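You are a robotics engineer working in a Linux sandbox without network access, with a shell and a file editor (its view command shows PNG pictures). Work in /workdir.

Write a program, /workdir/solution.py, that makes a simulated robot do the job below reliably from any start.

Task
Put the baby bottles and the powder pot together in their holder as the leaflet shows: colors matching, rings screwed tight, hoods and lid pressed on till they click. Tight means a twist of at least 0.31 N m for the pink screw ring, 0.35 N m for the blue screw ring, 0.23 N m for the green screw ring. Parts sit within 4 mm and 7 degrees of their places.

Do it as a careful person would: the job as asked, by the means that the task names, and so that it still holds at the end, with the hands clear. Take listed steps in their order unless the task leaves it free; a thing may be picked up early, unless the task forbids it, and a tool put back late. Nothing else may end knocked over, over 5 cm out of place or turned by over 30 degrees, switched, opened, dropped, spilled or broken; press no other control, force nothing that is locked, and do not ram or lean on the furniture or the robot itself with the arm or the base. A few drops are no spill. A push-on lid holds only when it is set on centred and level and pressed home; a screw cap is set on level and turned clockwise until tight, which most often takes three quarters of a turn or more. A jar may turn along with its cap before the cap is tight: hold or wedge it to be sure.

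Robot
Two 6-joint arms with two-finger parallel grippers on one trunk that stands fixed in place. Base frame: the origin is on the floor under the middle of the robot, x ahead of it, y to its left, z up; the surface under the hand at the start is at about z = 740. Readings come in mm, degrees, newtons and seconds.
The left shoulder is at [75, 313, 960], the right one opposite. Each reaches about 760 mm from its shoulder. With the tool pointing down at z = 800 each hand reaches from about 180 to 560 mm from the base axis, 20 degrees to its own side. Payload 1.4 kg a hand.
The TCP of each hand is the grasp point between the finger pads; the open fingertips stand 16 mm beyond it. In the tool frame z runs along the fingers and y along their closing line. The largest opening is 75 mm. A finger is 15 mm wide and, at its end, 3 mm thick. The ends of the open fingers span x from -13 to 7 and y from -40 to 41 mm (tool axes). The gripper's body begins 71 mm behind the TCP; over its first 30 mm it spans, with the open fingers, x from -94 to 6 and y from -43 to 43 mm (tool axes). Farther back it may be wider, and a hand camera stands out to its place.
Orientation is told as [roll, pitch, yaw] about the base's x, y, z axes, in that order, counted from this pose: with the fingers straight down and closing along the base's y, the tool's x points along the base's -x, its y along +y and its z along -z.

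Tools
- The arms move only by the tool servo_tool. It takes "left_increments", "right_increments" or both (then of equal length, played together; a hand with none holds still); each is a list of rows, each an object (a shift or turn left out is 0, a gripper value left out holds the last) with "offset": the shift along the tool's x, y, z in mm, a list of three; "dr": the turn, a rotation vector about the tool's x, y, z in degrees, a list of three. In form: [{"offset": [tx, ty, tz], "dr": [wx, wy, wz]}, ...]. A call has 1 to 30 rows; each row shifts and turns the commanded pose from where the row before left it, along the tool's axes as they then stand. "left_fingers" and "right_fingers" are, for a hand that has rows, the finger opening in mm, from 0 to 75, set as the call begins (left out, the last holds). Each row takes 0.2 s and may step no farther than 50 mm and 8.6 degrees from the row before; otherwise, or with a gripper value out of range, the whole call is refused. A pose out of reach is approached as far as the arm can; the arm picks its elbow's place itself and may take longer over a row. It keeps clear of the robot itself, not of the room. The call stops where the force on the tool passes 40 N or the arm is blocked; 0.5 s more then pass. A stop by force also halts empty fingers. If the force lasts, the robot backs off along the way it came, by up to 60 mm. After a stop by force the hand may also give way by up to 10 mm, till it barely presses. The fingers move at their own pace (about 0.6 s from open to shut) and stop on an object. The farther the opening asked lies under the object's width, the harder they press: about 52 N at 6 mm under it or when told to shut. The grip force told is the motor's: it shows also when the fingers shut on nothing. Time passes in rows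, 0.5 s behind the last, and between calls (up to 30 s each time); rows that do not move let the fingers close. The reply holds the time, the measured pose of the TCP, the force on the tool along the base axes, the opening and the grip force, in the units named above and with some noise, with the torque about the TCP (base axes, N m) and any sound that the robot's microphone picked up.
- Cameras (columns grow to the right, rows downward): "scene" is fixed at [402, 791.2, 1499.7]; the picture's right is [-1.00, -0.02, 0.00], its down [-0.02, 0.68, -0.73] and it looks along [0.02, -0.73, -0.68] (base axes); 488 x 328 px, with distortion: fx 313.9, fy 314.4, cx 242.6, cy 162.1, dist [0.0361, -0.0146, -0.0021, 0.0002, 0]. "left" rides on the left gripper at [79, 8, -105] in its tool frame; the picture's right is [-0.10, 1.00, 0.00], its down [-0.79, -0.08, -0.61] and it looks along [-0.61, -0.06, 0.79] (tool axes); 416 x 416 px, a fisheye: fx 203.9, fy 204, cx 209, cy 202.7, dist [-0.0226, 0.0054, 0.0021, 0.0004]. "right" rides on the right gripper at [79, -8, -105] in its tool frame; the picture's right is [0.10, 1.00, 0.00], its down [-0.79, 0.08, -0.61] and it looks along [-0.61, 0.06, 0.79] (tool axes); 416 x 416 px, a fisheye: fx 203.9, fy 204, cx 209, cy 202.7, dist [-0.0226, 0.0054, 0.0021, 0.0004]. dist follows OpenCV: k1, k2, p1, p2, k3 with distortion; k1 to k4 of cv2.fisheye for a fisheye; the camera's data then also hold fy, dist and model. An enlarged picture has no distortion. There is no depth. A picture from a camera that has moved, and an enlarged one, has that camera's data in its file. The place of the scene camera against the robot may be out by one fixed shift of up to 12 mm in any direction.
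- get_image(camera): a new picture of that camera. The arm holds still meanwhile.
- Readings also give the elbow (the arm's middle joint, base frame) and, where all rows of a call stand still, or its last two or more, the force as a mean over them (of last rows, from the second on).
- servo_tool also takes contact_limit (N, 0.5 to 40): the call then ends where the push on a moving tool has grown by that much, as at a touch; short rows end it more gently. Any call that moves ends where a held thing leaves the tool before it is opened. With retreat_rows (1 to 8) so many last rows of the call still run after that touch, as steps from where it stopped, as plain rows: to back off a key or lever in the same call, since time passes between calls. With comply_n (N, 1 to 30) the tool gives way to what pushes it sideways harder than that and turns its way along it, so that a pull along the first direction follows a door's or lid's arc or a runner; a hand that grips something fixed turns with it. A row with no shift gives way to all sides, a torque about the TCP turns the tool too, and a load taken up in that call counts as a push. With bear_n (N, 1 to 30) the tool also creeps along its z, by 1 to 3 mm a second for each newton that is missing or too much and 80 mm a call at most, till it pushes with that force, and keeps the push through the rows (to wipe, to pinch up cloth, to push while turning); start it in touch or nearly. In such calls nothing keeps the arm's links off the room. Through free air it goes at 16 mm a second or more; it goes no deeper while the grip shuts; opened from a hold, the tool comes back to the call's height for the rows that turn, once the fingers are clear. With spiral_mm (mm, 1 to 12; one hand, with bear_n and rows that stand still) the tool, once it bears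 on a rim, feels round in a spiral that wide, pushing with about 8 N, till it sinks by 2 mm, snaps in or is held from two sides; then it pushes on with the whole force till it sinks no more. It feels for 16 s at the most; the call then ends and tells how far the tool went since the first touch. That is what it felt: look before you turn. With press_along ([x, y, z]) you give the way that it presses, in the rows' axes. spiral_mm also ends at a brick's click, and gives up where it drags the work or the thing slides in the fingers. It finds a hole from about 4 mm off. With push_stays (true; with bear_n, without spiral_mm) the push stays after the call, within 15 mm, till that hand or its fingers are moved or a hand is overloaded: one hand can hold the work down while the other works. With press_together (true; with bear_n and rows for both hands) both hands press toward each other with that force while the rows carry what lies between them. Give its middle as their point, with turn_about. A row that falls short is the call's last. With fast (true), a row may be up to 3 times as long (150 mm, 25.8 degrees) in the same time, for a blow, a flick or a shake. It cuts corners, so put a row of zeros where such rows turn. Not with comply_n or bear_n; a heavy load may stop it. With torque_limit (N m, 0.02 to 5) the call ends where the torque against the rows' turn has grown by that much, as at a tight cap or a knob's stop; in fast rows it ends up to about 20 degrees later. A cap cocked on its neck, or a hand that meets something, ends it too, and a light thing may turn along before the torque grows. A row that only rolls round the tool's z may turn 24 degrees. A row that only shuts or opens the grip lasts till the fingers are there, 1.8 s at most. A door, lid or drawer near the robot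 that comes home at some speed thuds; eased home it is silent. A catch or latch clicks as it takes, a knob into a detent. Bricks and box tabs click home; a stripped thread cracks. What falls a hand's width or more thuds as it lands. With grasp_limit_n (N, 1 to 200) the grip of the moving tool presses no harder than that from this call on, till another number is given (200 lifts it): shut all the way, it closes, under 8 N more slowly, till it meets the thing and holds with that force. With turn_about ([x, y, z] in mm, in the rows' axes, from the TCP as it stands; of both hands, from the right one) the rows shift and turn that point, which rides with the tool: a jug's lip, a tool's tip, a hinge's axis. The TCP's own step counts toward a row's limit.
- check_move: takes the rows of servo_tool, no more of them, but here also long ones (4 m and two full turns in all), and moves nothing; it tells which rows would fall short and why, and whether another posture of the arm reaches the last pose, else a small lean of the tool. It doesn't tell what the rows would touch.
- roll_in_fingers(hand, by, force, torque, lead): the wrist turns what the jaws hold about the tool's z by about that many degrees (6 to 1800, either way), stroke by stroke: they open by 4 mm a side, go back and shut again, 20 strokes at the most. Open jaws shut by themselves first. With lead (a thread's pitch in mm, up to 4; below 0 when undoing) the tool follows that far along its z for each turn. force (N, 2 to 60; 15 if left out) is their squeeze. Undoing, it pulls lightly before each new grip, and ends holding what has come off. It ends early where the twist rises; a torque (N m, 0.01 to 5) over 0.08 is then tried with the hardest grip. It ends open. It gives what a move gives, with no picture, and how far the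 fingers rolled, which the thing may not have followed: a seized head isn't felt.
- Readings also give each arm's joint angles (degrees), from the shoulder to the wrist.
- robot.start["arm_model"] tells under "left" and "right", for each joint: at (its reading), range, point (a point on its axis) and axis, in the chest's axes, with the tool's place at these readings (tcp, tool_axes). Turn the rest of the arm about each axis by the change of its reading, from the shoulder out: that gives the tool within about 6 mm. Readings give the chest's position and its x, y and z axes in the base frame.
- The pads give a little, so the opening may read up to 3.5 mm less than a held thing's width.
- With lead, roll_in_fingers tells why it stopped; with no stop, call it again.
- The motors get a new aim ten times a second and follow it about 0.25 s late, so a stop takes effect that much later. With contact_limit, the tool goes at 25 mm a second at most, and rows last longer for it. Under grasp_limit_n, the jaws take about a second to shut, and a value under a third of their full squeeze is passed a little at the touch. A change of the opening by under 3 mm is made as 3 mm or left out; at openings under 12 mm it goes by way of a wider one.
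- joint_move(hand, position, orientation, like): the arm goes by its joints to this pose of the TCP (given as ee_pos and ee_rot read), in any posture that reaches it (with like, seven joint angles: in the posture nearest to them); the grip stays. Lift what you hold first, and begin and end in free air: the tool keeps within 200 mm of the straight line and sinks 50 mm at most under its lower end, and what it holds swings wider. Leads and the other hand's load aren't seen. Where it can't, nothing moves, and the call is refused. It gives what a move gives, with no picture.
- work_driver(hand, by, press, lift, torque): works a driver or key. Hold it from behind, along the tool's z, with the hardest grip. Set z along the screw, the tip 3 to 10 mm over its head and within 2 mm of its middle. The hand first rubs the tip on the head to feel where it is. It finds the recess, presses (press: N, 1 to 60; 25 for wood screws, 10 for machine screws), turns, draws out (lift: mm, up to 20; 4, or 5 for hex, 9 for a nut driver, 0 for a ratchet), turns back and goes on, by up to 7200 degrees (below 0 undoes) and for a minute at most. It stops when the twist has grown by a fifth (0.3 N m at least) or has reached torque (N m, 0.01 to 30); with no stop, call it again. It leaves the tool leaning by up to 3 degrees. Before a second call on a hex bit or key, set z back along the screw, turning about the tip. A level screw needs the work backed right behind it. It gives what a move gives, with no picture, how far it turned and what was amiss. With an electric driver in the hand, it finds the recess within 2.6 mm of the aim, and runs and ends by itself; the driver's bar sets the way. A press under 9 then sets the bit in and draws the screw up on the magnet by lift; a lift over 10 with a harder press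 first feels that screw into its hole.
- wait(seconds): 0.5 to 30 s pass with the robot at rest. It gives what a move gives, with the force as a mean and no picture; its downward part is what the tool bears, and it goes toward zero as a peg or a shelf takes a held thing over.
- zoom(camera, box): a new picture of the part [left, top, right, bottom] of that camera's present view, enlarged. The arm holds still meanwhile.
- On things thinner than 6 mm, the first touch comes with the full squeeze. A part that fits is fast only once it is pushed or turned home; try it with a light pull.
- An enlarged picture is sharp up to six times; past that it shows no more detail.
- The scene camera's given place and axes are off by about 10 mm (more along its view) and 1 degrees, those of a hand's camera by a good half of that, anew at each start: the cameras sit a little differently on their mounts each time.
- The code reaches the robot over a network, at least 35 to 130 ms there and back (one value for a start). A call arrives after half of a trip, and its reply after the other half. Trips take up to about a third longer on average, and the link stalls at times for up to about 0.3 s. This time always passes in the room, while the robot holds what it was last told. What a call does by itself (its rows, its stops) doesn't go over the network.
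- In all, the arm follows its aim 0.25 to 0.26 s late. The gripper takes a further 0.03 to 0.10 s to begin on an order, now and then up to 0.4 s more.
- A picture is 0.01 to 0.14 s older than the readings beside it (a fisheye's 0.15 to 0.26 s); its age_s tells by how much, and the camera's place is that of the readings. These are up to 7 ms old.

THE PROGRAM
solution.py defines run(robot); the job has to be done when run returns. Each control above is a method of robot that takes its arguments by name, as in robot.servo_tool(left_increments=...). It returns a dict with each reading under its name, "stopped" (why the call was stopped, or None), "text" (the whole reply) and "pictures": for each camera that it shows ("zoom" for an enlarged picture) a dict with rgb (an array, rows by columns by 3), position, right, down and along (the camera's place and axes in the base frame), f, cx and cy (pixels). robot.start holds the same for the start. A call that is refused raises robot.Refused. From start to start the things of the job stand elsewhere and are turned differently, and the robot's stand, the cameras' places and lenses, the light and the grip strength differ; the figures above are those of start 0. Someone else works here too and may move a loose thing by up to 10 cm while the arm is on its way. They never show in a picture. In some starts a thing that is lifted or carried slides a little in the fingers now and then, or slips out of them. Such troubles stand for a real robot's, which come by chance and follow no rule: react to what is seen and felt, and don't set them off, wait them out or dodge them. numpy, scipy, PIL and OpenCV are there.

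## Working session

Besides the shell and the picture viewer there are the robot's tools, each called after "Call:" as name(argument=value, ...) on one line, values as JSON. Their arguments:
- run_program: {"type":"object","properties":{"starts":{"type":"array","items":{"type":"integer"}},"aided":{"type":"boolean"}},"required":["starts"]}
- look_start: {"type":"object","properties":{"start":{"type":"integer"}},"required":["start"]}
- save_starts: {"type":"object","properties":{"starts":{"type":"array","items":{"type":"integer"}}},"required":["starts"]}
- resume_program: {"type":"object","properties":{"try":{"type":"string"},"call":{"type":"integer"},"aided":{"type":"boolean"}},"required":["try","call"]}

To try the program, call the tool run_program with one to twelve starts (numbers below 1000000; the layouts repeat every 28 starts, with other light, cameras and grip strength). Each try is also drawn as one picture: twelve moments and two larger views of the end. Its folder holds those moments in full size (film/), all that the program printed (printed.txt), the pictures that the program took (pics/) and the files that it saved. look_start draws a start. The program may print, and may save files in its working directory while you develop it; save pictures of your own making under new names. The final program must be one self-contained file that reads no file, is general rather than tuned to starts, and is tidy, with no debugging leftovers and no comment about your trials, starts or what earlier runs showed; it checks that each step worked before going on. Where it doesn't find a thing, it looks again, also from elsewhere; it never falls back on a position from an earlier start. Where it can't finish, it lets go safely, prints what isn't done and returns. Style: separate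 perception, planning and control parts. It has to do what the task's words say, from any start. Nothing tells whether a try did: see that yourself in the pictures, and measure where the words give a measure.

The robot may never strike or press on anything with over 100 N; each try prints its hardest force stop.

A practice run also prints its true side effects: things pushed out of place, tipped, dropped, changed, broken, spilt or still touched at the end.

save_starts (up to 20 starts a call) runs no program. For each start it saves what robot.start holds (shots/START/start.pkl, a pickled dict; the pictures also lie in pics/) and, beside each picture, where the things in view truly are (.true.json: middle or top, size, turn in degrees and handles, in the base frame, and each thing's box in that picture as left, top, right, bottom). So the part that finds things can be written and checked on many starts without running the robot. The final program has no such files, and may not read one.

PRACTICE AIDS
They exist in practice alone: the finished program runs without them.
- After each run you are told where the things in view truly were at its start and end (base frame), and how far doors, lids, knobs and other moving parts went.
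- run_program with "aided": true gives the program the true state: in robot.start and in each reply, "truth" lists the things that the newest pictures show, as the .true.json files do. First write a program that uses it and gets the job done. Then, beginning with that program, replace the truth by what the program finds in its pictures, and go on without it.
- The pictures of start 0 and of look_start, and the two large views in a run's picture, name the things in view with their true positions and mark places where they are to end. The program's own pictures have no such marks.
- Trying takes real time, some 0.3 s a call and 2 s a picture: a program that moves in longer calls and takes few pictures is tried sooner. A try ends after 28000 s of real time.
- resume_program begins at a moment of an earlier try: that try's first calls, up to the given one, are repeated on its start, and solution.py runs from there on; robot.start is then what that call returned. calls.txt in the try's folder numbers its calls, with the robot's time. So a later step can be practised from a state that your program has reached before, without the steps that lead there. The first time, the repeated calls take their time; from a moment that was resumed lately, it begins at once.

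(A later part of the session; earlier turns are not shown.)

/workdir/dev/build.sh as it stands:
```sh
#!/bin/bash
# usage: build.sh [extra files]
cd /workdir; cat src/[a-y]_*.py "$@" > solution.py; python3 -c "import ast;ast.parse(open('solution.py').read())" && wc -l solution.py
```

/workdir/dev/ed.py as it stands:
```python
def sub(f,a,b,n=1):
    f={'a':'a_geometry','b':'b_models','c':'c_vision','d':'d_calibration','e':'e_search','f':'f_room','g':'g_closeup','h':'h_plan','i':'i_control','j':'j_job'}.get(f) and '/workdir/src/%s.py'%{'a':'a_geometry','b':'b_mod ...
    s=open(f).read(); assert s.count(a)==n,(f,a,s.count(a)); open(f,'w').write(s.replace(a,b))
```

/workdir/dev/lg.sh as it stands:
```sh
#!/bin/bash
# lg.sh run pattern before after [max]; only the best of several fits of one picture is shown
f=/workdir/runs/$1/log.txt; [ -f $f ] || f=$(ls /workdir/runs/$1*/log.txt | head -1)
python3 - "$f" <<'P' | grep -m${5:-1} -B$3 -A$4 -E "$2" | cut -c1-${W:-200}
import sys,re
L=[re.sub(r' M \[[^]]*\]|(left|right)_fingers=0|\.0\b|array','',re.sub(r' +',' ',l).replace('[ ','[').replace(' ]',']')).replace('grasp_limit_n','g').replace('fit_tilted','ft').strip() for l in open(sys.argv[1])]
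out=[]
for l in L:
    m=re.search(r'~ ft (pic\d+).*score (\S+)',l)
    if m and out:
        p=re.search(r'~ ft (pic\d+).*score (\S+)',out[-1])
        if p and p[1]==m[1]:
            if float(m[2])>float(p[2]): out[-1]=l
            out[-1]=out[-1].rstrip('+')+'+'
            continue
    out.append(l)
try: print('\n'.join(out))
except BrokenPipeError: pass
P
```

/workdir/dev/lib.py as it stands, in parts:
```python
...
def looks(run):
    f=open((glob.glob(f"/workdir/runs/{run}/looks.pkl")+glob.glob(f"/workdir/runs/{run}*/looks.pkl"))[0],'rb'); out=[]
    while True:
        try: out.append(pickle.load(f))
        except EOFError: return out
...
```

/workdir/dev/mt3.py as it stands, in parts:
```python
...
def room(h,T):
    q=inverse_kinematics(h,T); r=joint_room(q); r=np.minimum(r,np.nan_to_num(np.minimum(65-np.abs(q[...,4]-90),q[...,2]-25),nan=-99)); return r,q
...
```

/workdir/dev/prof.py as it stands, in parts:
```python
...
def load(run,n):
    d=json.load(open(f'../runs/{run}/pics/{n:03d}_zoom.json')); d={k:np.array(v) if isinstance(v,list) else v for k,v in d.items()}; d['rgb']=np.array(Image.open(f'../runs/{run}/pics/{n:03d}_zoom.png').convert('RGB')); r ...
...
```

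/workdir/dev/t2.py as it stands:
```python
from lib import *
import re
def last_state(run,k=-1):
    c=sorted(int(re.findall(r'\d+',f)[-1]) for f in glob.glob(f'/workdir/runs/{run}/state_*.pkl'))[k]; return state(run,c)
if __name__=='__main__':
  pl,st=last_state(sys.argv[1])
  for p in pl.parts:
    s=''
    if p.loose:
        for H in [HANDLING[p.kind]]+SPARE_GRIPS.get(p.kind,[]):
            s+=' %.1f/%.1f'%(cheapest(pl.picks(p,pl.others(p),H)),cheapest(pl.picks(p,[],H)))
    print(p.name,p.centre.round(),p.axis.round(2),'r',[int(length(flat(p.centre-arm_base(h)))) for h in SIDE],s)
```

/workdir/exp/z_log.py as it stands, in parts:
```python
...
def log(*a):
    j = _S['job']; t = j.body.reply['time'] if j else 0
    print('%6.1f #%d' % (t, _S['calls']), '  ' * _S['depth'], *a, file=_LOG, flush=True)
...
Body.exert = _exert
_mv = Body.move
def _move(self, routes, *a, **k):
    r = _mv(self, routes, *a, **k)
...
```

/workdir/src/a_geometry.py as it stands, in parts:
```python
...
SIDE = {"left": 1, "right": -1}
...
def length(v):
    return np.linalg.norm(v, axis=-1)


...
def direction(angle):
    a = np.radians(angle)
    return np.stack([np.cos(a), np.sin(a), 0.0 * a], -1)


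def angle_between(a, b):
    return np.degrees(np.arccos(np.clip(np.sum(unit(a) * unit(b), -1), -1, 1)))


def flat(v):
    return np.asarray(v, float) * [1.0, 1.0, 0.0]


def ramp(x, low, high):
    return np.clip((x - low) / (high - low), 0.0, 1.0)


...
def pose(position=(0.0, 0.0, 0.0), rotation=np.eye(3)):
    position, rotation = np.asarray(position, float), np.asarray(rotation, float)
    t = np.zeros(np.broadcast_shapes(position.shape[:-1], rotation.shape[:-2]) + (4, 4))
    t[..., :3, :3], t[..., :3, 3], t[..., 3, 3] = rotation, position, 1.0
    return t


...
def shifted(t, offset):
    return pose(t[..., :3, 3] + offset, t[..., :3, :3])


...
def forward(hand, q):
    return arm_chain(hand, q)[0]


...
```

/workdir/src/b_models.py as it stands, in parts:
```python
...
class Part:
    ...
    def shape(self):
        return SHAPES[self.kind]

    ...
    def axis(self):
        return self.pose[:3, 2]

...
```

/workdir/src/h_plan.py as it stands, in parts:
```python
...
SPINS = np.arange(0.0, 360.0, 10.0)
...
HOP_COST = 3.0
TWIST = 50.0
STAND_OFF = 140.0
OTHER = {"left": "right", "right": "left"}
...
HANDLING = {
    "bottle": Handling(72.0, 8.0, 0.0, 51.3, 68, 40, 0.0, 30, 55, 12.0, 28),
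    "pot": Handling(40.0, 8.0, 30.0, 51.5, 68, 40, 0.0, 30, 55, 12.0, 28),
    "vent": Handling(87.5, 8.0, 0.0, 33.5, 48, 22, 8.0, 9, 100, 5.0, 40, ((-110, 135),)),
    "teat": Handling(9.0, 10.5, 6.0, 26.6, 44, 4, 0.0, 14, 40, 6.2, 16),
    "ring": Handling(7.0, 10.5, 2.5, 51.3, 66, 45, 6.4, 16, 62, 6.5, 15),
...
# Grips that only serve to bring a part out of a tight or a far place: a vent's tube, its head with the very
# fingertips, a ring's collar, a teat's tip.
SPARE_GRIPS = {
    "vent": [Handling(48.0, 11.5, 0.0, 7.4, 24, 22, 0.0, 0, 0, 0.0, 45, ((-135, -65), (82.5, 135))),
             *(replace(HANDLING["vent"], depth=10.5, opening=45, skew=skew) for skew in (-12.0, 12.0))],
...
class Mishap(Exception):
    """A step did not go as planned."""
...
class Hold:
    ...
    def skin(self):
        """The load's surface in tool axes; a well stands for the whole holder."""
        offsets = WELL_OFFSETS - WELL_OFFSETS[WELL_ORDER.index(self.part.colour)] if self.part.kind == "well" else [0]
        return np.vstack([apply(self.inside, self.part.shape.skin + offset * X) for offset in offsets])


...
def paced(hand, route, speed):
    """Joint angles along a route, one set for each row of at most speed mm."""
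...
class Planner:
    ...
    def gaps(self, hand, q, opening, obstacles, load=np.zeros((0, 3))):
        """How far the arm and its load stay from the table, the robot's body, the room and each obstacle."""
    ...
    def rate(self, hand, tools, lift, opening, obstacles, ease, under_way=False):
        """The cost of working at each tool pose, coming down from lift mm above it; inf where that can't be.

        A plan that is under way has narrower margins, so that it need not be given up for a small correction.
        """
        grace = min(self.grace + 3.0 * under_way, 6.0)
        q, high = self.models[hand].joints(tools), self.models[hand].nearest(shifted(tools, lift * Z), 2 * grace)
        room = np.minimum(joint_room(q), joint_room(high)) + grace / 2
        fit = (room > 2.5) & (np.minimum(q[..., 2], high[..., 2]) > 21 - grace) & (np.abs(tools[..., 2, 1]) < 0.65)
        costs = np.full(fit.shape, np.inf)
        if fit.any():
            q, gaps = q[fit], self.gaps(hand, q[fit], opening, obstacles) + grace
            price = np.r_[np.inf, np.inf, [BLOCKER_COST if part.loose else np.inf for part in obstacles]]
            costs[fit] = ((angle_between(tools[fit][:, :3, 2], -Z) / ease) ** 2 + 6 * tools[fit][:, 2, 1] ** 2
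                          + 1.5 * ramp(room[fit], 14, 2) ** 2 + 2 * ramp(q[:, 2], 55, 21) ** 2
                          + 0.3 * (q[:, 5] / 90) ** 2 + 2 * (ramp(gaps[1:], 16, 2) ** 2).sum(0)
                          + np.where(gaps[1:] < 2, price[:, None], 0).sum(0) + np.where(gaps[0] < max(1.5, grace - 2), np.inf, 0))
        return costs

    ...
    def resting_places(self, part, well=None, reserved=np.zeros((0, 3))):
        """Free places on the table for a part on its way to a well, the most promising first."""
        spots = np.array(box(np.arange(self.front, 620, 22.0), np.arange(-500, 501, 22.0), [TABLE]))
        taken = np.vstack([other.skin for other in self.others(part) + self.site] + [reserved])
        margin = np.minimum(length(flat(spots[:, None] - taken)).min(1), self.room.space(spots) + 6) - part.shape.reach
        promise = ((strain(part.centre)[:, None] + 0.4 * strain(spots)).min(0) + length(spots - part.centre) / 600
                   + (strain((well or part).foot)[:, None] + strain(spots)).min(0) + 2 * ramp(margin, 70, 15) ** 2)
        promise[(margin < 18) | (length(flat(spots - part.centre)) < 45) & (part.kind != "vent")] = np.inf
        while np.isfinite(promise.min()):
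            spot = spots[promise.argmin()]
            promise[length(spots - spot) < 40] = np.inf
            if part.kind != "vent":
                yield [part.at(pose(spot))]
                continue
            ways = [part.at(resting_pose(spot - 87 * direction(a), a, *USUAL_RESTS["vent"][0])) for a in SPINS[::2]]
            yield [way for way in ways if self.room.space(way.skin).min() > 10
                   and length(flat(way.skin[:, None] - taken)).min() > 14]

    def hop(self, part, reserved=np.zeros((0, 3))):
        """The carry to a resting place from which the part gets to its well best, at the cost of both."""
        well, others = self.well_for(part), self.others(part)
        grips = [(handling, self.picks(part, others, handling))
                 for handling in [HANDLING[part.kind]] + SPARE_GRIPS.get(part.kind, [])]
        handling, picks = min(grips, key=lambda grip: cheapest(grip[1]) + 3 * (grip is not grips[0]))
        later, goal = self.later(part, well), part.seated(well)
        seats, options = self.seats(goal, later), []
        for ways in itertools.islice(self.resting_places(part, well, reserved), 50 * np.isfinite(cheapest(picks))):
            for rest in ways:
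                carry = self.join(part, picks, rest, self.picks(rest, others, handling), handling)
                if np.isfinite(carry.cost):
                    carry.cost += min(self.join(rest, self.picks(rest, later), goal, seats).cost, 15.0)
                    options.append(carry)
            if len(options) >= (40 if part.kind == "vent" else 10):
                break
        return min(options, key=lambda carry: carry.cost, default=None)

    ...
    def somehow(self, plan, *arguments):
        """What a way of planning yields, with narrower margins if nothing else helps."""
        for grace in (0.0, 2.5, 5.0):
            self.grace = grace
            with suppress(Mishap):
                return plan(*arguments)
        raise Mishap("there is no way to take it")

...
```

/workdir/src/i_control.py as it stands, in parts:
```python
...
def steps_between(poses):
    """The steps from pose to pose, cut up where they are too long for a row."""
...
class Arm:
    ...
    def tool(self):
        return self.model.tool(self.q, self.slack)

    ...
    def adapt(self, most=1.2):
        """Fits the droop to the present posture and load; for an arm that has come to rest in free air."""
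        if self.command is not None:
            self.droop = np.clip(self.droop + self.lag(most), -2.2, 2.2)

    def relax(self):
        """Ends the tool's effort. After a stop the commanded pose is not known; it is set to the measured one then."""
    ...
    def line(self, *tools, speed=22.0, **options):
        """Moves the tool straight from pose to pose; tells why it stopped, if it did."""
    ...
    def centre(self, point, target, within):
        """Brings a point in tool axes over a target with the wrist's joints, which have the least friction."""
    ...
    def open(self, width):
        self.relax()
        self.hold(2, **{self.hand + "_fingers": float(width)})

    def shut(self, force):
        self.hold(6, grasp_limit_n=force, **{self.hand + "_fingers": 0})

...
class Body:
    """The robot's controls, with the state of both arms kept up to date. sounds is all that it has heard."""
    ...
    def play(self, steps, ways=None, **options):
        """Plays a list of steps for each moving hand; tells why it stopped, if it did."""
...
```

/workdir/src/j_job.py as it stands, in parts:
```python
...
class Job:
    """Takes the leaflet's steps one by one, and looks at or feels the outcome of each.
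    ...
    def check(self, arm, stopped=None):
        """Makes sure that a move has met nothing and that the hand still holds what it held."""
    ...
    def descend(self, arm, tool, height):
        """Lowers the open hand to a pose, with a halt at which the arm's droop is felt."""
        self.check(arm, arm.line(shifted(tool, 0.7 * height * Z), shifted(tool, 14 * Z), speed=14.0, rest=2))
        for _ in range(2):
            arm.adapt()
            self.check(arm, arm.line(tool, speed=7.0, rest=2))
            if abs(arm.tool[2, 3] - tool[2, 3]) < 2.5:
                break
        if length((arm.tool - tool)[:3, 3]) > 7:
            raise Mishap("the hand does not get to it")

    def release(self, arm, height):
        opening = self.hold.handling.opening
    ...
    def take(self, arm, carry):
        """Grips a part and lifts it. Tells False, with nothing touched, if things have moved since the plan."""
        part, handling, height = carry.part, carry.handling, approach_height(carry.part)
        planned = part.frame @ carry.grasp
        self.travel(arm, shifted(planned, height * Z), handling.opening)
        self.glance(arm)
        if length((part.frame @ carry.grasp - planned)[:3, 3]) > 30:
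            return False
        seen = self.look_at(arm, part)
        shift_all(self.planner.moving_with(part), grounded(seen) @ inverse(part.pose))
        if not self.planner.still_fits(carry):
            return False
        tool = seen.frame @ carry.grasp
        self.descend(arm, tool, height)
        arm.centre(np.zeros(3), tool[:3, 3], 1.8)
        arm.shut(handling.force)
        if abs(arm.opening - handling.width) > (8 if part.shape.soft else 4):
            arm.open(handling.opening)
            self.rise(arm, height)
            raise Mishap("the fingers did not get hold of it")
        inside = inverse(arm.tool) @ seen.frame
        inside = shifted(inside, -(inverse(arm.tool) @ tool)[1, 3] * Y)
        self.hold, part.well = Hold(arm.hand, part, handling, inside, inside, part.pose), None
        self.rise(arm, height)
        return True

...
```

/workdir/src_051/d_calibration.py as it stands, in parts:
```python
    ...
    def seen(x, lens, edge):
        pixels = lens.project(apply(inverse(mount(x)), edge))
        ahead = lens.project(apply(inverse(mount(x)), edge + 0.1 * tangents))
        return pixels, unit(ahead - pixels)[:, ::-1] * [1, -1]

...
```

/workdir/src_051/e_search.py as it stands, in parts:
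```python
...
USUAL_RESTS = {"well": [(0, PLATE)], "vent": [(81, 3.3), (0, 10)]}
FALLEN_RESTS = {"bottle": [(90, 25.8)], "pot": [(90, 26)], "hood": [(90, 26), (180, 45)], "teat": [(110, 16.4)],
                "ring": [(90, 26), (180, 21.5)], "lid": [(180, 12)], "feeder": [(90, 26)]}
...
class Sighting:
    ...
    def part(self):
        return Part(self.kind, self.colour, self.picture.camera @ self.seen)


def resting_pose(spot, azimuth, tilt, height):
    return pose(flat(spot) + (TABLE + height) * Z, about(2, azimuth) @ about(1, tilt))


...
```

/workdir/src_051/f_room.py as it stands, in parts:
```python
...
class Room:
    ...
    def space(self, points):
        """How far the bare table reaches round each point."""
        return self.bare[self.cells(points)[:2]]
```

```bash
cd /workdir/dev; PYTHONPATH=. python3 -c "
from ed import sub
sub('i','if length(miss) > 20 or','if length(miss) > 26 or')"; cat lk.py; OMP_NUM_THREADS=1 python3 lk.py 049_start11 112 115 118; W=200 ./lg.sh 049_start11 "blue bottle is not where" 0 22 2>/dev/null
```

```text
import sys; sys.path.insert(0,'/workdir/dev')
from lib import *
# usage: lk.py run n n n ...   (raw pictures with the model's parts drawn in; suffix r = raw only)
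L=looks(sys.argv[1]); ims=[]
for a in sys.argv[2:]:
    n=int(a.rstrip('r')); x=[l for l in L if l['n']==n][0]; pic,P=revive(x)
    k=480/pic.rgb.shape[1]
    im=draw(pic,[] if a.endswith('r') else [p for p in P if length(p.centre-pic.eye)<420],k=k,others=P)
    cv2.putText(im,a,(4,14),0,0.5,(255,255,0)); ims.append(im[:480,:480])
while len(ims)%3 and len(ims)>3: ims.append(0*ims[0])
rows=[np.hstack(ims[i:i+3]) for i in range(0,len(ims),3)]
Image.fromarray(np.vstack(rows)).save('/workdir/view/a.png')
564 #320 MISHAP the blue bottle is not where it was seen before
564 #320 MISHAP the blue bottle is not where it was seen before
564 #320 let_go
564 #320 put_away R
583.6 #325 === step, cpu 169
583.6 #325 look_round
629.2 #358 ~ review pic120 moved ['amber teat [-2. 10. 0.]', 'amber teat [-4. 12. -0.]'] gone []
629.2 #358 take R Carry(right teal vent@[449.4 -394.1 757.2]/82 lean -14 -> seat [403. 97. 862.] lean 68 cost 6)
668.4 #362 ~ judge pic140 Sight 0.88 teal vent@[445.4 -391.8 760.6]/82 d[-4.1 2.3 3.5] [vent tube [410, -401, 752] yaw 110 tilt 81 z[720, 784]]
673.2 #364 centre [0. 1.1 -0.8] -> [0. 1.1 -0.8] 0
676.1 #365 . r 6 g=22  T[445.3 -391.1 764.8] yaw 11 lean -15 F [-0.34, -0.12, 0.74] w 33.1
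677.7 #366 take -> True
677.7 #366 seat R blue well@[403.5 96.6 768.]/0
677.7 #366 sight_seat R blue well@[403.5 96.6 768.]/0
683.2 #368 look_at_held R
683.2 #369 ~ ft pic142 teal vent@[406.1 94.9 978.4]/0 d[1.5 1. 0.3] score 0.74 [vent tube [408, 92, 938] yaw 157 tilt 1 z[887, 988]]
683.2 #369 look_at_held -> None inside [79.1 -0.3 38.8] axis [-93. 1. -38.]
683.2 #370 ~ fit_parts pic143 ['well', 'bottle'] Fit q0.85 s0.64 d[-0.3 3.4 2.4]
683.2 #370 sight_seat -> (T[398.2 96.8 873.3] yaw 30 lean 68, [403.2 100. 785.4])
683.2 #370 lower_on R T[398.2 96.8 873.3] yaw 30 lean 68 [403.2 100. 785.4]
689.8 #373 centre [-1.5 0.8 -97.8] -> [-0.8 -0. -97.5] 1
691.1 #374 . r 3 contact_limit=16 T[399. 95.9 873.7] yaw 29 lean 68 F [-0.3, -0.3, 1.5] w 33.1
691.1 #374 look_at_held R
```

View /workdir/view/a.png

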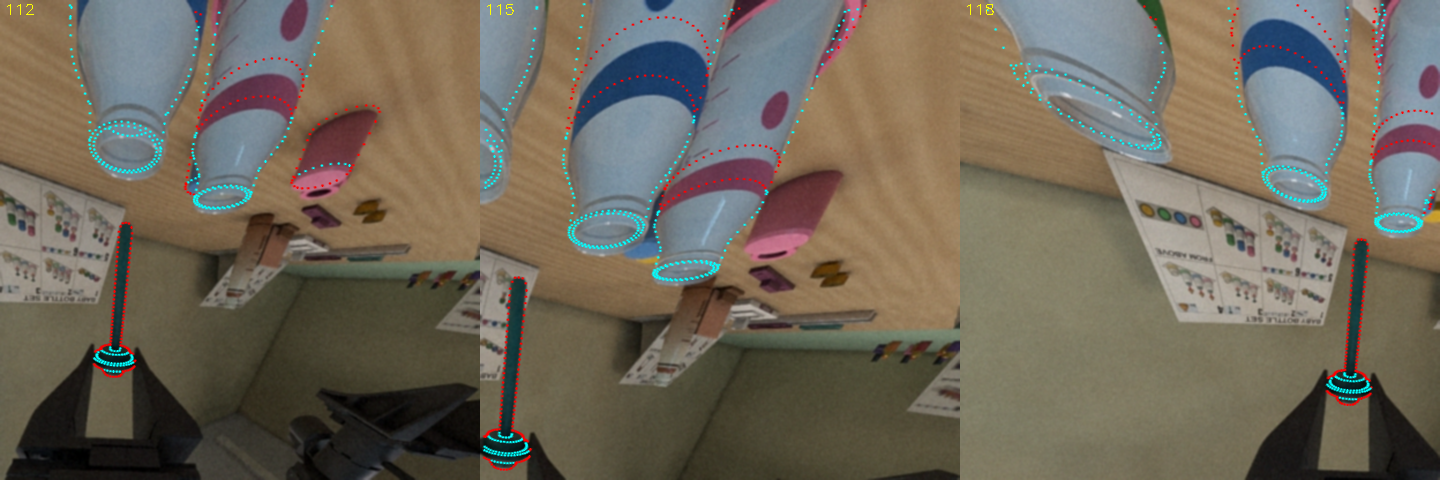

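```bash
cd /workdir/dev; PYTHONPATH=. python3 - <<'E'
from ed import sub
sub('h','''        return {hand: self.rate(hand, tools, handling.lift, handling.opening, obstacles, handling.ease)
                for hand in SIDE}
''','''        blind = 4 * ramp(handling.lean, 58, 75)[:, None]   # the camera then looks past the stack
        return {hand: self.rate(hand, tools, handling.lift, handling.opening, obstacles, handling.ease) + blind
                for hand in SIDE}
''')
E
W=190 ./lg.sh 049_start12 "did not get hold" 6 12 2>/dev/null; W=190 ./lg.sh 052_start3 "did not get hold" 6 8 2>/dev/null;  W=190 ./lg.sh 052_start20 "did not get hold" 6 8 2>/dev/null; W=190 ./lg.sh 049_start11 "did not get hold" 6 8 2>/dev/null
```

```text
427 #248 === step, cpu 110
427 #248 take R Carry(right teal vent@[683.1 -345.3 756.8]/81 SPARE lean 42 -> rest [544. -280. 757.] lean 41 cost 6)
446.7 #251 ~ review pic72 moved ['teal vent [-13. 10. 7.]', 'teal vent [-8. 2. 4.]'] gone []
446.7 #252 ~ judge pic73 Sight 0.89 teal vent@[670. -333.8 765.4]/81 d[-0.4 1.2 1.2] [vent tube [678, -389, 752] yaw -157 tilt 81 z[720, 784]]
453 #255 centre [1.9 1.4 1.] -> [-1.4 0.4 -2.] 1
455.8 #256 . r 6 g=22  T[668. -328.4 774.8] yaw -72 lean 42 F [-0.75, 0.03, 0.24] w 26.1
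458.6 #258 MISHAP the fingers did not get hold of it
458.6 #258 let_go
460.3 #259 === step, cpu 125
460.3 #259 take R Carry(right teal vent@[670. -333.8 765.4]/81 lean -31 -> seat [374. 63. 863.] lean 48 cost 4.6)
467.4 #262 ~ review pic74 moved ['blue ring [-13. 3. 0.]', 'teal vent [9. -4. -2.]'] gone []
467.4 #263 ~ judge pic75 Sight 0.87 teal vent@[678.1 -337.1 763.7]/82 d[-0.6 0.3 0.2] [vent tube [684, -388, 752] yaw -150 tilt 81 z[720, 783]]
467.4 #263 take -> False
467.4 #263 === step, cpu 126
467.4 #263 take R Carry(right teal vent@[678.1 -337.1 763.7]/82 lean -24 -> seat [374. 63. 863.] lean 53 cost 5.4)
480.9 #267 ~ judge pic77 Sight 0.92 teal vent@[679.9 -339.1 760.9]/82 d[1.8 -2. -2.7] [vent tube [684, -388, 752] yaw -150 tilt 81 z[720, 783]]
487.4 #270 . r 9 T[674.5 -338.6 772.1] yaw 83 lean -27 F [2, 0.5, -0.2] w 48.1 stopped in row 4 (right hand): the force on the tool passed its limit
487.4 #270 MISHAP the right arm was stopped
487.4 #270 let_go
667.6 #386 ~ ft pic126 amber teat@[292. -62.9 874.6]/1 d[-1.3 0.5 2.] score 0.79 [rubber teat [300, -62, 883] yaw 170 tilt 0 z[865, 901]]
667.6 #386 === step, cpu 156
667.6 #386 take R Carry(right amber teat@[599.5 -86. 748.]/0 lean 28 -> seat [295. 16. 873.] lean 28 cost 4.5)
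678.8 #390 ~ judge pic128 Sight 0.87 amber teat@[600.1 -86.3 752.3]/0 d[0.7 -0.4 4.3] [rubber teat [605, -86, 758] yaw 21 tilt 0 z[740, 776]]
684.5 #393 centre [-1.9 -3.3 -1.] -> [6.1 1.2 5.3] 1
688.9 #394 . r 6 g=4  T[587.6 -90.5 762.3] yaw 0 lean 26 F [0.23, 0.15, 0.02] w 0
691.7 #396 MISHAP the fingers did not get hold of it
691.7 #396 let_go
693.4 #397 === step, cpu 164
693.4 #397 take R Carry(right amber teat@[600.1 -86.3 752.3]/0 lean 40 -> rest [447. -170. 748.] lean 40 cost 2.4)
703 #400 ~ review pic129 moved ['amber teat [8. -7. 1.]'] gone []
703 #401 ~ judge pic130 Sight 0.84 amber teat@[618.9 -88.8 751.8]/0 d[11. 4.5 -1.5] [rubber teat [623, -89, 758] yaw 31 tilt 0 z[740, 776]]
707.5 #403 centre [0.8 0.4 2.1] -> [0.8 0.4 2.1] 0
710.2 #404 . r 6 g=4  T[611.2 -91.1 763.] yaw 20 lean 39 F [-1.96, -1, 0.56] w 28.6
711.8 #405 take -> True
758.9 #403 === step, cpu 226
758.9 #403 take R Carry(right teal vent@[672.5 -397.5 757.2]/81 SPARE lean 16 -> rest [499. -104. 757.] lean 14 cost 4.7)
778.7 #406 ~ review pic153 moved ['amber teat [13. -2. -5.]'] gone []
778.7 #407 ~ judge pic154 Sight 0.93 teal vent@[676.1 -400.7 763.3]/81 d[-1.6 -1.4 6.1] [vent tube [671, -362, 752] yaw -117 tilt 81 z[725, 779]]
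785.8 #411 centre [-2.1 -1.7 -3.5] -> [0.9 -1. -5.3] 1
788.3 #412 . r 6 g=22  T[670.3 -404.1 779.3] yaw 87 lean 15 F [0.66, -0.38, 0.85] w 0 stopped in row 1 (right hand): the held thing left the tool; the comma
792.2 #415 MISHAP the fingers did not get hold of it
792.2 #415 let_go
793.9 #416 === step, cpu 240
793.9 #416 take R Carry(right teal vent@[676.1 -400.7 763.3]/81 lean 21 -> seat [400. 18. 863.] lean -55 cost 5.8)
810.3 #419 ~ review pic155 moved ['amber teat [10. -5. 0.]', 'teal vent [70. 58. -6.]'] gone []
810.3 #419 take -> False
810.3 #419 === step, cpu 254
810.3 #419 take R Carry(right teal vent@[745.6 -342.5 757.2]/81 SPARE lean 44 -> rest [520. 49. 757.] lean 44 cost 5.5)
833.2 #423 ~ judge pic157 Sight 0.81 teal vent@[743.7 -346.3 762.2]/85 d[-2.9 2. 5.] [vent tube [709, -327, 752] yaw 57 tilt 81 z[723, 781]]
```

```bash
cd /workdir/dev; cat > cm.py <<'E'
import sys,re,glob,pickle,numpy as np
R=[]
for pat in sys.argv[1:]:
  for run in sorted(glob.glob(f'/workdir/runs/{pat}')):
    try: f=open(run+'/looks.pkl','rb')
    except Exception: continue
    Q={}
    while True:
        try: l=pickle.load(f); Q[l['n']]=l['q']
        except Exception: break
    n=None
    for l in open(run+'/log.txt'):
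        m=re.search(r'~ judge pic(\d+) Sight \S+ \w+ (\w+)@',l)
        if m: n=int(m[1]); kind=m[2]
        m=re.search(r'centre \[(.*?)\] -> \[(.*?)\] (\d)',l)
        if m and n is not None:
            a,b=(np.array(m[i].split(),float) for i in (1,2)); R.append((Q[n][2],np.hypot(*a[:2]),abs(a[2]),np.hypot(*b[:2]),abs(b[2]),int(m[3]))); n=None
R=np.array(R)
for lo,hi in ((0,26),(26,32),(32,40),(40,55),(55,80),(80,180)):
    r=R[(R[:,0]>=lo)&(R[:,0]<hi)]
    if len(r): print(lo,hi,len(r),'mean',r[:,1:].mean(0).round(1),'max',r[:,1:].max(0).round(1))
E
python3 cm.py '04[6-9]*' '05*'; grep -n "FOREARM\b.*=\|UPPER_ARM.*=" ../src/a_geometry.py
```

```text
0 26 3 mean [1.6 1.5 1.6 1.5 0. ] max [1.7 2.1 1.7 2.1 0. ]
26 32 13 mean [2.5 2.9 1.6 3.1 0.8] max [5.4 6.2 8.5 6.  2. ]
32 40 29 mean [2.3 1.5 1.3 1.6 1. ] max [4.1 3.5 6.2 5.3 4. ]
40 55 52 mean [2.  1.3 1.3 1.3 0.8] max [5.2 6.1 8.5 6.  3. ]
55 80 149 mean [1.4 0.8 1.  0.9 0.4] max [4.  2.9 4.1 3.1 4. ]
80 180 113 mean [1.4 0.8 1.1 0.9 0.4] max [6.2 2.4 3.8 3.1 4. ]
28:UPPER_ARM = 264.0
29:FOREARM = np.array([245.0, 0.0, 60.0])
```

```bash
cd /workdir; cat > exp/z_reach.py <<'E'

def run(robot):
    np.set_printoptions(precision=1, suppress=True, linewidth=200)
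    body = Body(robot); arm = body.arms['right']
    def go(q):
        arm.relax()
        path = paced('right', np.vstack([arm.aim, q]), 25.0)
        r = body.play({'right': steps_between(np.concatenate([arm.command[None], forward('right', path)])) + 2 * [pose()]})
        print(np.array(q), 'aim-q', (q - arm.q), 'cart', (forward('right', q) - forward('right', arm.q))[:3, 3], r or '')
    def at(q3, pitch=155.0, z=930.0):
        qs = np.array([[-10, q2, q3, pitch - q2 - q3, 90, 0] for q2 in np.arange(0, 90, 0.2)])
        return qs[np.abs(forward('right', qs)[:, 2, 3] - z).argmin()]
    seq = [80, 70, 60, 50, 42, 36, 31, 27, 23, 20, 17, 15]
    for q3 in seq + seq[-2::-1]: go(at(q3))
    for q3 in (45, 30):
        q = at(q3); go(q)
        for d in ([0,0,0,2,0,0],[0,0,0,-2,0,0],[0,0,0,0,2,0],[0,0,0,0,-2,0],[0,0,0,0,0,0]): go(q + d)
    go(at(80))
E
dev/build.sh exp/z_reach.py
```

```text
2741 solution.py
```

Call:
run_program(starts=[2], aided=true)

```text
start 2: the program ran to its end; ended at 49 s after 37 calls; force stops 0; side effects: none; picture: runs/053_start2/film.png
truly, at the start (base frame, mm): bottle holder middle [460.0, 12.0, 757.0], turned -89.0 degrees; pink baby bottle middle [360.0, 172.0, 796.0], turned 95.0 degrees; vent tube middle [591.0, -400.0, 752.0], turned 7.0 degrees; rubber teat middle [557.0, -181.0, 758.0], turned -104.0 degrees; blue baby bottle middle [352.0, -50.0, 796.0], turned 70.0 degrees; vent tube middle [459.0, -330.0, 752.0], turned -79.0 degrees; rubber teat middle [334.0, -320.0, 758.0], turned -177.0 degrees; green baby bottle middle [553.0, 429.0, 796.0], turned -143.0 degrees; vent tube middle [385.0, -177.0, 752.0], turned 57.0 degrees; rubber teat middle [294.0, -132.0, 758.0], turned -20.0 degrees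; milk powder pot middle [477.0, 237.0, 770.0], turned -9.0 degrees; pink screw ring middle [581.0, -41.0, 751.0], turned -2.0 degrees; pink bottle hood middle [331.0, 439.0, 762.0], turned -29.0 degrees; blue screw ring middle [328.0, -237.0, 751.0], turned -63.0 degrees; blue bottle hood middle [322.0, 247.0, 762.0], turned 16.0 degrees; green screw ring middle [453.0, -429.0, 751.0], turned -172.0 degrees
truly, at the end (base frame, mm): bottle holder middle [460.0, 12.0, 757.0], turned -89.0 degrees; pink baby bottle middle [360.0, 172.0, 796.0], turned 95.0 degrees; vent tube middle [591.0, -400.0, 752.0], turned 7.0 degrees; rubber teat middle [557.0, -181.0, 758.0], turned -104.0 degrees; blue baby bottle middle [352.0, -50.0, 796.0], turned 70.0 degrees; vent tube middle [459.0, -330.0, 752.0], turned -79.0 degrees; rubber teat middle [334.0, -320.0, 758.0], turned -177.0 degrees; green baby bottle middle [553.0, 429.0, 796.0], turned -143.0 degrees; vent tube middle [385.0, -177.0, 752.0], turned 57.0 degrees; rubber teat middle [294.0, -132.0, 758.0], turned -20.0 degrees; milk powder pot middle [477.0, 237.0, 770.0], turned -9.0 degrees; pink screw ring middle [581.0, -41.0, 751.0], turned -2.0 degrees; pink bottle hood middle [331.0, 439.0, 762.0], turned -29.0 degrees; blue screw ring middle [328.0, -237.0, 751.0], turned -63.0 degrees; blue bottle hood middle [322.0, 247.0, 762.0], turned 16.0 degrees; green screw ring middle [453.0, -429.0, 751.0], turned -172.0 degrees
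-0.1  0. ] cart [-1.   5.9 -4.9] 
[-10.   65.8  15.   74.2  90.    0. ] aim-q [ 0.5  3.4 -5.9  3.6 -0.1  0. ] cart [-0.9  5.8 -5.1] 
[-10.   64.8  17.   73.2  90.    0. ] aim-q [ 0.5  2.4 -3.8  2.4 -0.1  0. ] cart [-0.5  5.5 -5. ] 
[-10.   63.4  20.   71.6  90.    0. ] aim-q [ 0.5  0.9 -0.8  0.8 -0.1 -0. ] cart [-0.9  5.4 -5.4] 
[-10.   61.8  23.   70.2  90.    0. ] aim-q [ 0.4 -0.6  1.7 -0.5 -0.1 -0. ] cart [-1.5  4.2 -2.6] 
[-10.   59.8  27.   68.2  90.    0. ] aim-q [ 0.1 -1.6  1.1 -0.9 -0.2  0. ] cart [ 1.7  1.5 10. ] 
[-10.   57.8  31.   66.2  90.    0. ] aim-q [-0.3 -0.9 -0.2 -0.3 -0.2 -0.1] cart [ 1.9 -2.6  9.7] 
[-10.  55.  36.  64.  90.   0.] aim-q [-0.3 -0.6 -0.9 -0.  -0.3 -0.2] cart [ 2.9 -2.5 10.1] 
[-10.   51.8  42.   61.2  90.    0. ] aim-q [-0.4 -0.7 -0.5 -0.1 -0.3 -0.2] cart [ 2.3 -3.2  9.4] 
[-10.   47.4  50.   57.6  90.    0. ] aim-q [-0.3 -1.  -0.3  0.  -0.3 -0.3] cart [ 1.1 -2.5 10.7] 
[-10.   41.6  60.   53.4  90.    0. ] aim-q [-0.4 -1.   0.1 -0.1 -0.3 -0.3] cart [ 0.2 -2.7  8.2] 
[-10.   35.6  70.   49.4  90.    0. ] aim-q [-0.4 -1.2  0.   0.  -0.3 -0.3] cart [-0.  -2.6  9.4] 
[-10.   29.2  80.   45.8  90.    0. ] aim-q [-0.3 -1.   0.3 -0.4 -0.3 -0.3] cart [ 0.6 -1.5  6.5] 
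[-10.   50.2  45.   59.8  90.    0. ] aim-q [-0.2  1.2 -1.2  1.  -0.3 -0.2] cart [-0.8 -0.9 -5.5] 
[-10.   50.2  45.   61.8  90.    0. ] aim-q [-0.2  1.1 -1.2  1.4 -0.3 -0.2] cart [-2.3 -0.3 -4.7] 
[-10.   50.2  45.   57.8  90.    0. ] aim-q [-0.2  0.7 -0.7 -0.5 -0.3 -0.2] cart [ 4.1 -1.5 -1.8] 
[-10.   50.2  45.   59.8  92.    0. ] aim-q [-0.2  0.6 -0.5  0.5  0.4 -0.1] cart [-1.3 -2.7 -3.4] 
[-10.   50.2  45.   59.8  88.    0. ] aim-q [-0.1  0.5 -0.2  0.4 -0.4 -0.2] cart [-1.1  0.1 -3.5] 
[-10.   50.2  45.   59.8  90.    0. ] aim-q [-0.1  0.3  0.   0.1  0.6 -0. ] cart [-1.  -2.4 -3.2] 
[-10.   58.2  30.   66.8  90.    0. ] aim-q [ 0.2  0.7 -0.2  0.4  0.5  0.1] cart [-1.2  0.9 -5.7] 
[-10.   58.2  30.   68.8  90.    0. ] aim-q [ 0.2  0.1 -0.5  0.6  0.5  0.1] cart [-0.9  0.6  0.7] 
[-10.   58.2  30.   64.8  90.    0. ] aim-q [ 0.1  0.2 -0.5 -0.3  0.3  0.1] cart [ 2.7 -0.5  1.8] 
[-10.   58.2  30.   66.8  92.    0. ] aim-q [ 0.3  1.  -1.6  0.7  0.7  0.1] cart [ 1.5  0.6 -1.5] 
[-10.   58.2  30.   66.8  88.    0. ] aim-q [ 0.1  1.  -2.6  0.9 -0.3  0.1] cart [3.7 0.8 3.8] 
[-10.   58.2  30.   66.8  90.    0. ] aim-q [-0.   1.  -3.   1.3  0.5  0.1] cart [ 2.8 -2.1  5.3] 
[-10.   29.2  80.   45.8  90.    0. ] aim-q [-0.1 -0.6  0.3 -0.5  0.3 -0.1] cart [ 1.  -2.2  3.8]
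```

```bash
cd /workdir; head -12 runs/053_start2/printed.txt
```

```text
[-10.   29.2  80.   45.8  90.    0. ] aim-q [-0.4  0.5 -0.2 -0.7 -0.4 -0.4] cart [ 3.  -2.7 -2.3] 
[-10.   35.6  70.   49.4  90.    0. ] aim-q [-0.3  0.7 -0.7  0.8 -0.4 -0.3] cart [-1.  -1.4 -3.2] 
[-10.   41.6  60.   53.4  90.    0. ] aim-q [-0.2  0.7 -0.3  0.3 -0.4 -0.3] cart [-0.7 -1.1 -5.1] 
[-10.   47.4  50.   57.6  90.    0. ] aim-q [-0.2  0.8 -0.   0.1 -0.3 -0.3] cart [-0.7 -0.9 -6.8] 
[-10.   51.8  42.   61.2  90.    0. ] aim-q [ 0.   0.6  0.1  0.1 -0.3 -0.2] cart [-0.9  1.2 -6.5] 
[-10.  55.  36.  64.  90.   0.] aim-q [ 0.5  0.8 -0.4  0.6 -0.3 -0.1] cart [-0.5  5.9 -5.3] 
[-10.   57.8  31.   66.2  90.    0. ] aim-q [ 0.4  0.8 -0.6  0.8 -0.2 -0.1] cart [-1.1  4.8 -5.2] 
[-10.   59.8  27.   68.2  90.    0. ] aim-q [ 0.4  1.  -0.9  1.  -0.2 -0. ] cart [-1.3  4.5 -5.5] 
[-10.   61.8  23.   70.2  90.    0. ] aim-q [ 0.4  0.5 -0.2  0.8 -0.2  0. ] cart [-2.   5.  -4.7] 
[-10.   63.4  20.   71.6  90.    0. ] aim-q [ 0.5  1.  -0.9  1.  -0.1  0. ] cart [-1.3  6.  -5.6] 
[-10.   64.8  17.   73.2  90.    0. ] aim-q [ 0.5  2.4 -3.9  2.6 -0.1  0. ] cart [-1.   5.9 -4.9] 
[-10.   65.8  15.   74.2  90.    0. ] aim-q [ 0.5  3.4 -5.9  3.6 -0.1  0. ] cart [-0.9  5.8 -5.1] 
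```

```bash
cd /workdir/dev; cat > slips.py <<'E'
import sys,re,glob,pickle,numpy as np
for pat in sys.argv[1:]:
  for run in sorted(glob.glob(f'/workdir/runs/{pat}')):
    try: L=open(run+'/log.txt').read().split('\n')
    except Exception: continue
    ev=[]; takes=0; n=0; seen=set()
    for i,l in enumerate(L):
        m=re.search(r'take [LR] Carry\(\w+ (\w+ \w+)@\[(.*?)\]',l)
        if m: name=m[1]; at=m[2]; t0=None
        if 'take -> True' in l: takes+=1; t0=float(l.split()[0])
        m=re.search(r'pic(\d+)',l)
        if m: n=int(m[1])
        if 'MISHAP it slipped' in l and l.split()[1] not in seen: seen.add(l.split()[1]); ev.append((name,at,n,t0 and round(float(l.split()[0])-t0)))
    if not ev: print(run[14:],takes,'-'); continue
    f=open(run+'/looks.pkl','rb'); T=[]
    while True:
        try: l=pickle.load(f); T.append((l['n'],l['truth']))
        except Exception: break
    for name,at,n,dt in ev:
        c,k=name.split(); k={'feeder':'bottle'}.get(k,k); got={}
        for m,t in T:
            if n+1<m<n+24:
                for x in t or []:
                    if k in x['name'] and (c in x['name'] or k in('vent','teat','pot','lid')) and (k!='bottle' or 'baby' in x['name']): got[tuple(np.round(np.array(x['centre'])/15))]=(list(map(int,x['centre'])),x['tilt'])
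        print(run[14:],takes,name,'from',at,'after',dt,'s ->',list(got.values()))
E
python3 slips.py '03[5-9]*' '04*' '05[0-2]*' | cut -c1-220
```

```text
035_start2 20 -
035_start20 17 -
035_start3 22 -
035_start8 15 -
037_start2 21 -
037_start20 20 -
037_start8 18 pink bottle from 428.1 184.5 820.  after None s -> [([443, 184, 796], 0), ([274, -53, 859], 0)]
038_start20 4 green bottle from 288. 111. 820. after 6 s -> [([388, 113, 766], 90)]
039_start20 4 -
040_start20 4 -
041_start20 4 -
042_start20 4 -
043_start1 20 -
043_start3 19 -
043_start4 18 -
043_start5 9 -
044_start1 14 -
044_start2 15 -
044_start20 12 -
044_start4 13 -
045_start1 12 -
045_start2 22 -
045_start20 24 -
045_start4 30 pink feeder from 494.4 -50.2 856.3 after None s -> [([463, -79, 812], 31), ([481, -9, 867], 30)]
046_start20 5 -
046_start4 5 -
047_start4 5 -
048_start20 5 -
048_start4 5 -
049_start1 26 -
049_start11 20 -
049_start12 25 -
049_start20 19 -
049_start3 24 -
049_start4 21 -
049_start5 9 -
049_start7 106 blue bottle from 451.7 357.5 820.  after None s -> [([440, 361, 796], 0), ([488, 379, 843], 0)]
049_start7 106 green bottle from 656.3 268.9 820.  after 6 s -> [([570, 204, 796], 0), ([749, -88, 860], 0)]
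049_start7 106 pink bottle from 452.9 423.8 820.  after 7 s -> [([539, 367, 766], 90)]
050_start1 2 -
050_start4 2 -
051_start1 0 -
051_start4 0 -
052_start20 22 -
052_start3 27 cream pot from 553.2 177.1 790.  after None s -> [([559, 179, 771], 0), ([252, -158, 826], 0)]
052_start4 23 -
```

```bash
cd /workdir/dev; cat > e4.py <<'E'
from ed import sub
sub('h','''# fingertips, a ring's collar, a teat's tip.
SPARE_GRIPS = {
''','''# fingertips, a ring's collar, a teat's tip, and the side of what has fallen over.
SPARE_GRIPS = {
    **{kind: [replace(HANDLING[kind], leans=((-135, -62.5), (72.5, 135)))] for kind in ROLLING},
''')
sub('h','''TWIST = 50.0
''','''ROLLING = ("bottle", "feeder", "pot", "hood")
TWIST = 50.0
''')
sub('h','''        promise[(margin < 18) | (length(flat(spots - part.centre)) < 45) & (part.kind != "vent")] = np.inf
''','''        lying = part.kind == "vent" or part.kind in ROLLING and abs(part.axis[2]) < 0.9
        promise[(margin < 18) | (length(flat(spots - part.centre)) < 45) & (not lying)] = np.inf
''')
sub('h','''            if part.kind != "vent":
                yield [part.at(pose(spot))]
                continue
            ways = [part.at(resting_pose(spot - 87 * direction(a), a, *USUAL_RESTS["vent"][0])) for a in SPINS[::2]]
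            yield [way for way in ways if self.room.space(way.skin).min() > 10
                   and length(flat(way.skin[:, None] - taken)).min() > 14]
''','''            ways = [part.at(resting_pose(spot - part.shape.centre[2] * direction(azimuth), azimuth,
                                         *(FALLEN_RESTS | USUAL_RESTS)[part.kind][0])) for azimuth in SPINS[::2] if lying]
            yield [part.at(pose(spot))][:part.kind != "vent"] + [
                way for way in ways
                if self.room.space(way.skin).min() > 10 and length(flat(way.skin[:, None] - taken)).min() > 14]
''')
sub('h','''            if len(options) >= (40 if part.kind == "vent" else 10):
''','''            if len(options) >= (10 if part.axis[2] > 0.9 and part.kind != "vent" else 40):
''')
sub('h',"+ 2 * ramp(q[:, 2], 55, 21) ** 2\n","+ 2 * ramp(q[:, 2], 55, 21) ** 2\n                          + 4 * ramp(q[:, 2], 40, 21) ** 2")
sub('h',"** 2                          + 0.3","** 2 + 0.3")
sub('j','''        """Lowers the open hand to a pose, with a halt at which the arm's droop is felt."""
        self.check(arm, arm.line(shifted(tool, 0.7 * height * Z), shifted(tool, 14 * Z), speed=14.0, rest=2))
        for _ in range(2):
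            arm.adapt()
            self.check(arm, arm.line(tool, speed=7.0, rest=2))
            if abs(arm.tool[2, 3] - tool[2, 3]) < 2.5:
                break
        if length((arm.tool - tool)[:3, 3]) > 7:
            raise Mishap("the hand does not get to it")
''','''        """Lowers the open hand to a pose, with a halt at which the arm's droop is felt."""
        self.check(arm, arm.line(shifted(tool, 0.7 * height * Z), shifted(tool, 14 * Z), speed=14.0, rest=2))
        for within in (2.5, 2.8, 3.2, 4.0, 5.5):
            arm.adapt()
            self.check(arm, arm.line(tool, speed=7.0, rest=2))
            if abs(arm.tool[2, 3] - tool[2, 3]) < within:
                arm.centre(np.zeros(3), tool[:3, 3], 1.8)
            if np.abs(arm.tool - tool)[:3, 3].max() < within:
                return
        raise Mishap("the hand does not get to it")
''')
sub('j','''        arm.centre(np.zeros(3), tool[:3, 3], 1.8)
        arm.shut(handling.force)
        if abs(arm.opening - handling.width) > (8''','''        arm.shut(handling.force)
        if abs(arm.opening - handling.width) > (8''')
E
PYTHONPATH=. python3 e4.py; grep -n -A6 "costs\[fit\] = " ../src/h_plan.py; cat > t6.py <<'E'
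from t2 import *
def show(c,pl,t0): print(c and (c.hand,c.part.name,c.lean,c.handling is HANDLING[c.part.kind],c.goal.centre.round(),c.goal.axis.round(1),bool(c.goal.well),round(c.cost,1)),'grace',pl.grace,'%.0fs'%(time.time()-t0))
pl,st=last_state('049_start7'); p=[p for p in pl.parts if p.name=='pink bottle'][0]; print(p.centre,p.axis)
pl,st=last_state('052_start3',3); print([(p.name,p.centre.round().tolist()) for p in pl.parts if p.kind in('bottle','well')])
p=[p for p in pl.parts if p.kind=='bottle' and p.loose][0]
for spot in ([539,367,0],[400,250,0]):
  for az in (0,60,90,180,270):
    p.pose=resting_pose(np.array(spot)-80*direction(az),az,90,25.8); t0=time.time()
    keep=pl.parts[:]; pl.parts[:]=[o for o in keep if o is p or o.kind=='well' or length(flat(o.centre-p.centre))>110]
    try: print(az,end=' '); show(pl.somehow(pl.next_carry,p,0),pl,t0)
    except Mishap as e: print(e)
    pl.parts[:]=keep
E
OMP_NUM_THREADS=1 python3 t6.py
```

```text
212:            costs[fit] = ((angle_between(tools[fit][:, :3, 2], -Z) / ease) ** 2 + 6 * tools[fit][:, 2, 1] ** 2
213-                          + 1.5 * ramp(room[fit], 14, 2) ** 2 + 2 * ramp(q[:, 2], 55, 21) ** 2
214-                          + 4 * ramp(q[:, 2], 40, 21) ** 2 + 0.3 * (q[:, 5] / 90) ** 2 + 2 * (ramp(gaps[1:], 16, 2) ** 2).sum(0)
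215-                          + np.where(gaps[1:] < 2, price[:, None], 0).sum(0) + np.where(gaps[0] < max(1.5, grace - 2), np.inf, 0))
216-        return costs
217-
218-    def picks(self, part, obstacles, handling=None):
[572.05 368.35 766.19] [0.99 0.17 0.01]
[('pink well', [470.0, 76.0, 768.0]), ('blue well', [470.0, -4.0, 768.0]), ('green well', [470.0, -84.0, 768.0]), ('yellow well', [471.0, -164.0, 768.0]), ('pink bottle', [391.0, 161.0, 820.0]), ('green bottle', [591.0, 390.0, 820.0]), ('blue bottle', [401.0, 270.0, 820.0])]
0 ('left', 'pink bottle', np.float64(92.5), False, array([513., 314., 766.]), array([-0.2,  1. ,  0. ]), False, np.float64(4.0)) grace 0.0 7s
60 ('left', 'pink bottle', np.float64(70.0), True, array([491., 402., 820.]), array([0., 0., 1.]), False, np.float64(5.1)) grace 0.0 9s
90 ('left', 'pink bottle', np.float64(-50.0), True, array([470.,  76., 828.]), array([0., 0., 1.]), True, np.float64(5.2)) grace 0.0 7s
180 ('left', 'pink bottle', np.float64(-40.0), True, array([470.,  76., 828.]), array([0., 0., 1.]), True, np.float64(3.8)) grace 0.0 8s
270 ('left', 'pink bottle', np.float64(-32.5), True, array([470.,  76., 828.]), array([0., 0., 1.]), True, np.float64(3.9)) grace 0.0 7s
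0 ('left', 'pink bottle', np.float64(67.5), True, array([425., 226., 820.]), array([0., 0., 1.]), False, np.float64(2.6)) grace 0.0 11s
60 ('left', 'pink bottle', np.float64(50.0), True, array([470.,  76., 828.]), array([0., 0., 1.]), True, np.float64(4.0)) grace 0.0 10s
90 ('left', 'pink bottle', np.float64(50.0), True, array([470.,  76., 828.]), array([0., 0., 1.]), True, np.float64(4.2)) grace 0.0 10s
180 ('left', 'pink bottle', np.float64(-35.0), True, array([470.,  76., 828.]), array([0., 0., 1.]), True, np.float64(3.3)) grace 0.0 0s
270 ('right', 'pink bottle', np.float64(-35.0), True, array([470.,  76., 828.]), array([0., 0., 1.]), True, np.float64(3.6)) grace 0.0 10s
```

```bash
cd /workdir/dev; cat > e5.py <<'E'
from ed import sub
s=open('/workdir/src/h_plan.py').read()
a=s.index('            costs[fit] = ((angle_between'); b=s.index('        return costs\n\n    def picks')
s=s[:a]+'''            leaning = (angle_between(tools[fit][:, :3, 2], -Z) / ease) ** 2 + 6 * tools[fit][:, 2, 1] ** 2
            cramped = 1.5 * ramp(room[fit], 14, 2) ** 2 + 0.3 * (q[:, 5] / 90) ** 2
            stretched = 2 * ramp(q[:, 2], 55, 21) ** 2 + 4 * ramp(q[:, 2], 40, 21) ** 2
            crowded = (2 * ramp(gaps[1:], 16, 2) ** 2 + np.where(gaps[1:] < 2, price[:, None], 0)).sum(0)
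            costs[fit] = np.where(gaps[0] < max(1.5, grace - 2), np.inf, leaning + cramped + stretched + crowded)
'''+s[b:]
open('/workdir/src/h_plan.py','w').write(s)
sub('/workdir/exp/z_log.py',"_mv = Body.move\n","""_ds = Job.descend
def _descend(self, arm, tool, height):
    c = _S['calls']
    try: _ds(self, arm, tool, height)
    finally: log('DESC', (arm.tool - tool)[:3, 3].round(1), 'q3 %.0f' % arm.q[2], 'droop', arm.droop.round(1), 'calls', _S['calls'] - c, 'grace', self.planner.grace)
Job.descend = _descend
_mv = Body.move
""")
E
PYTHONPATH=. python3 e5.py; cd ..; dev/build.sh exp/z_log.py exp/zz.py
```

```text
2908 solution.py
```

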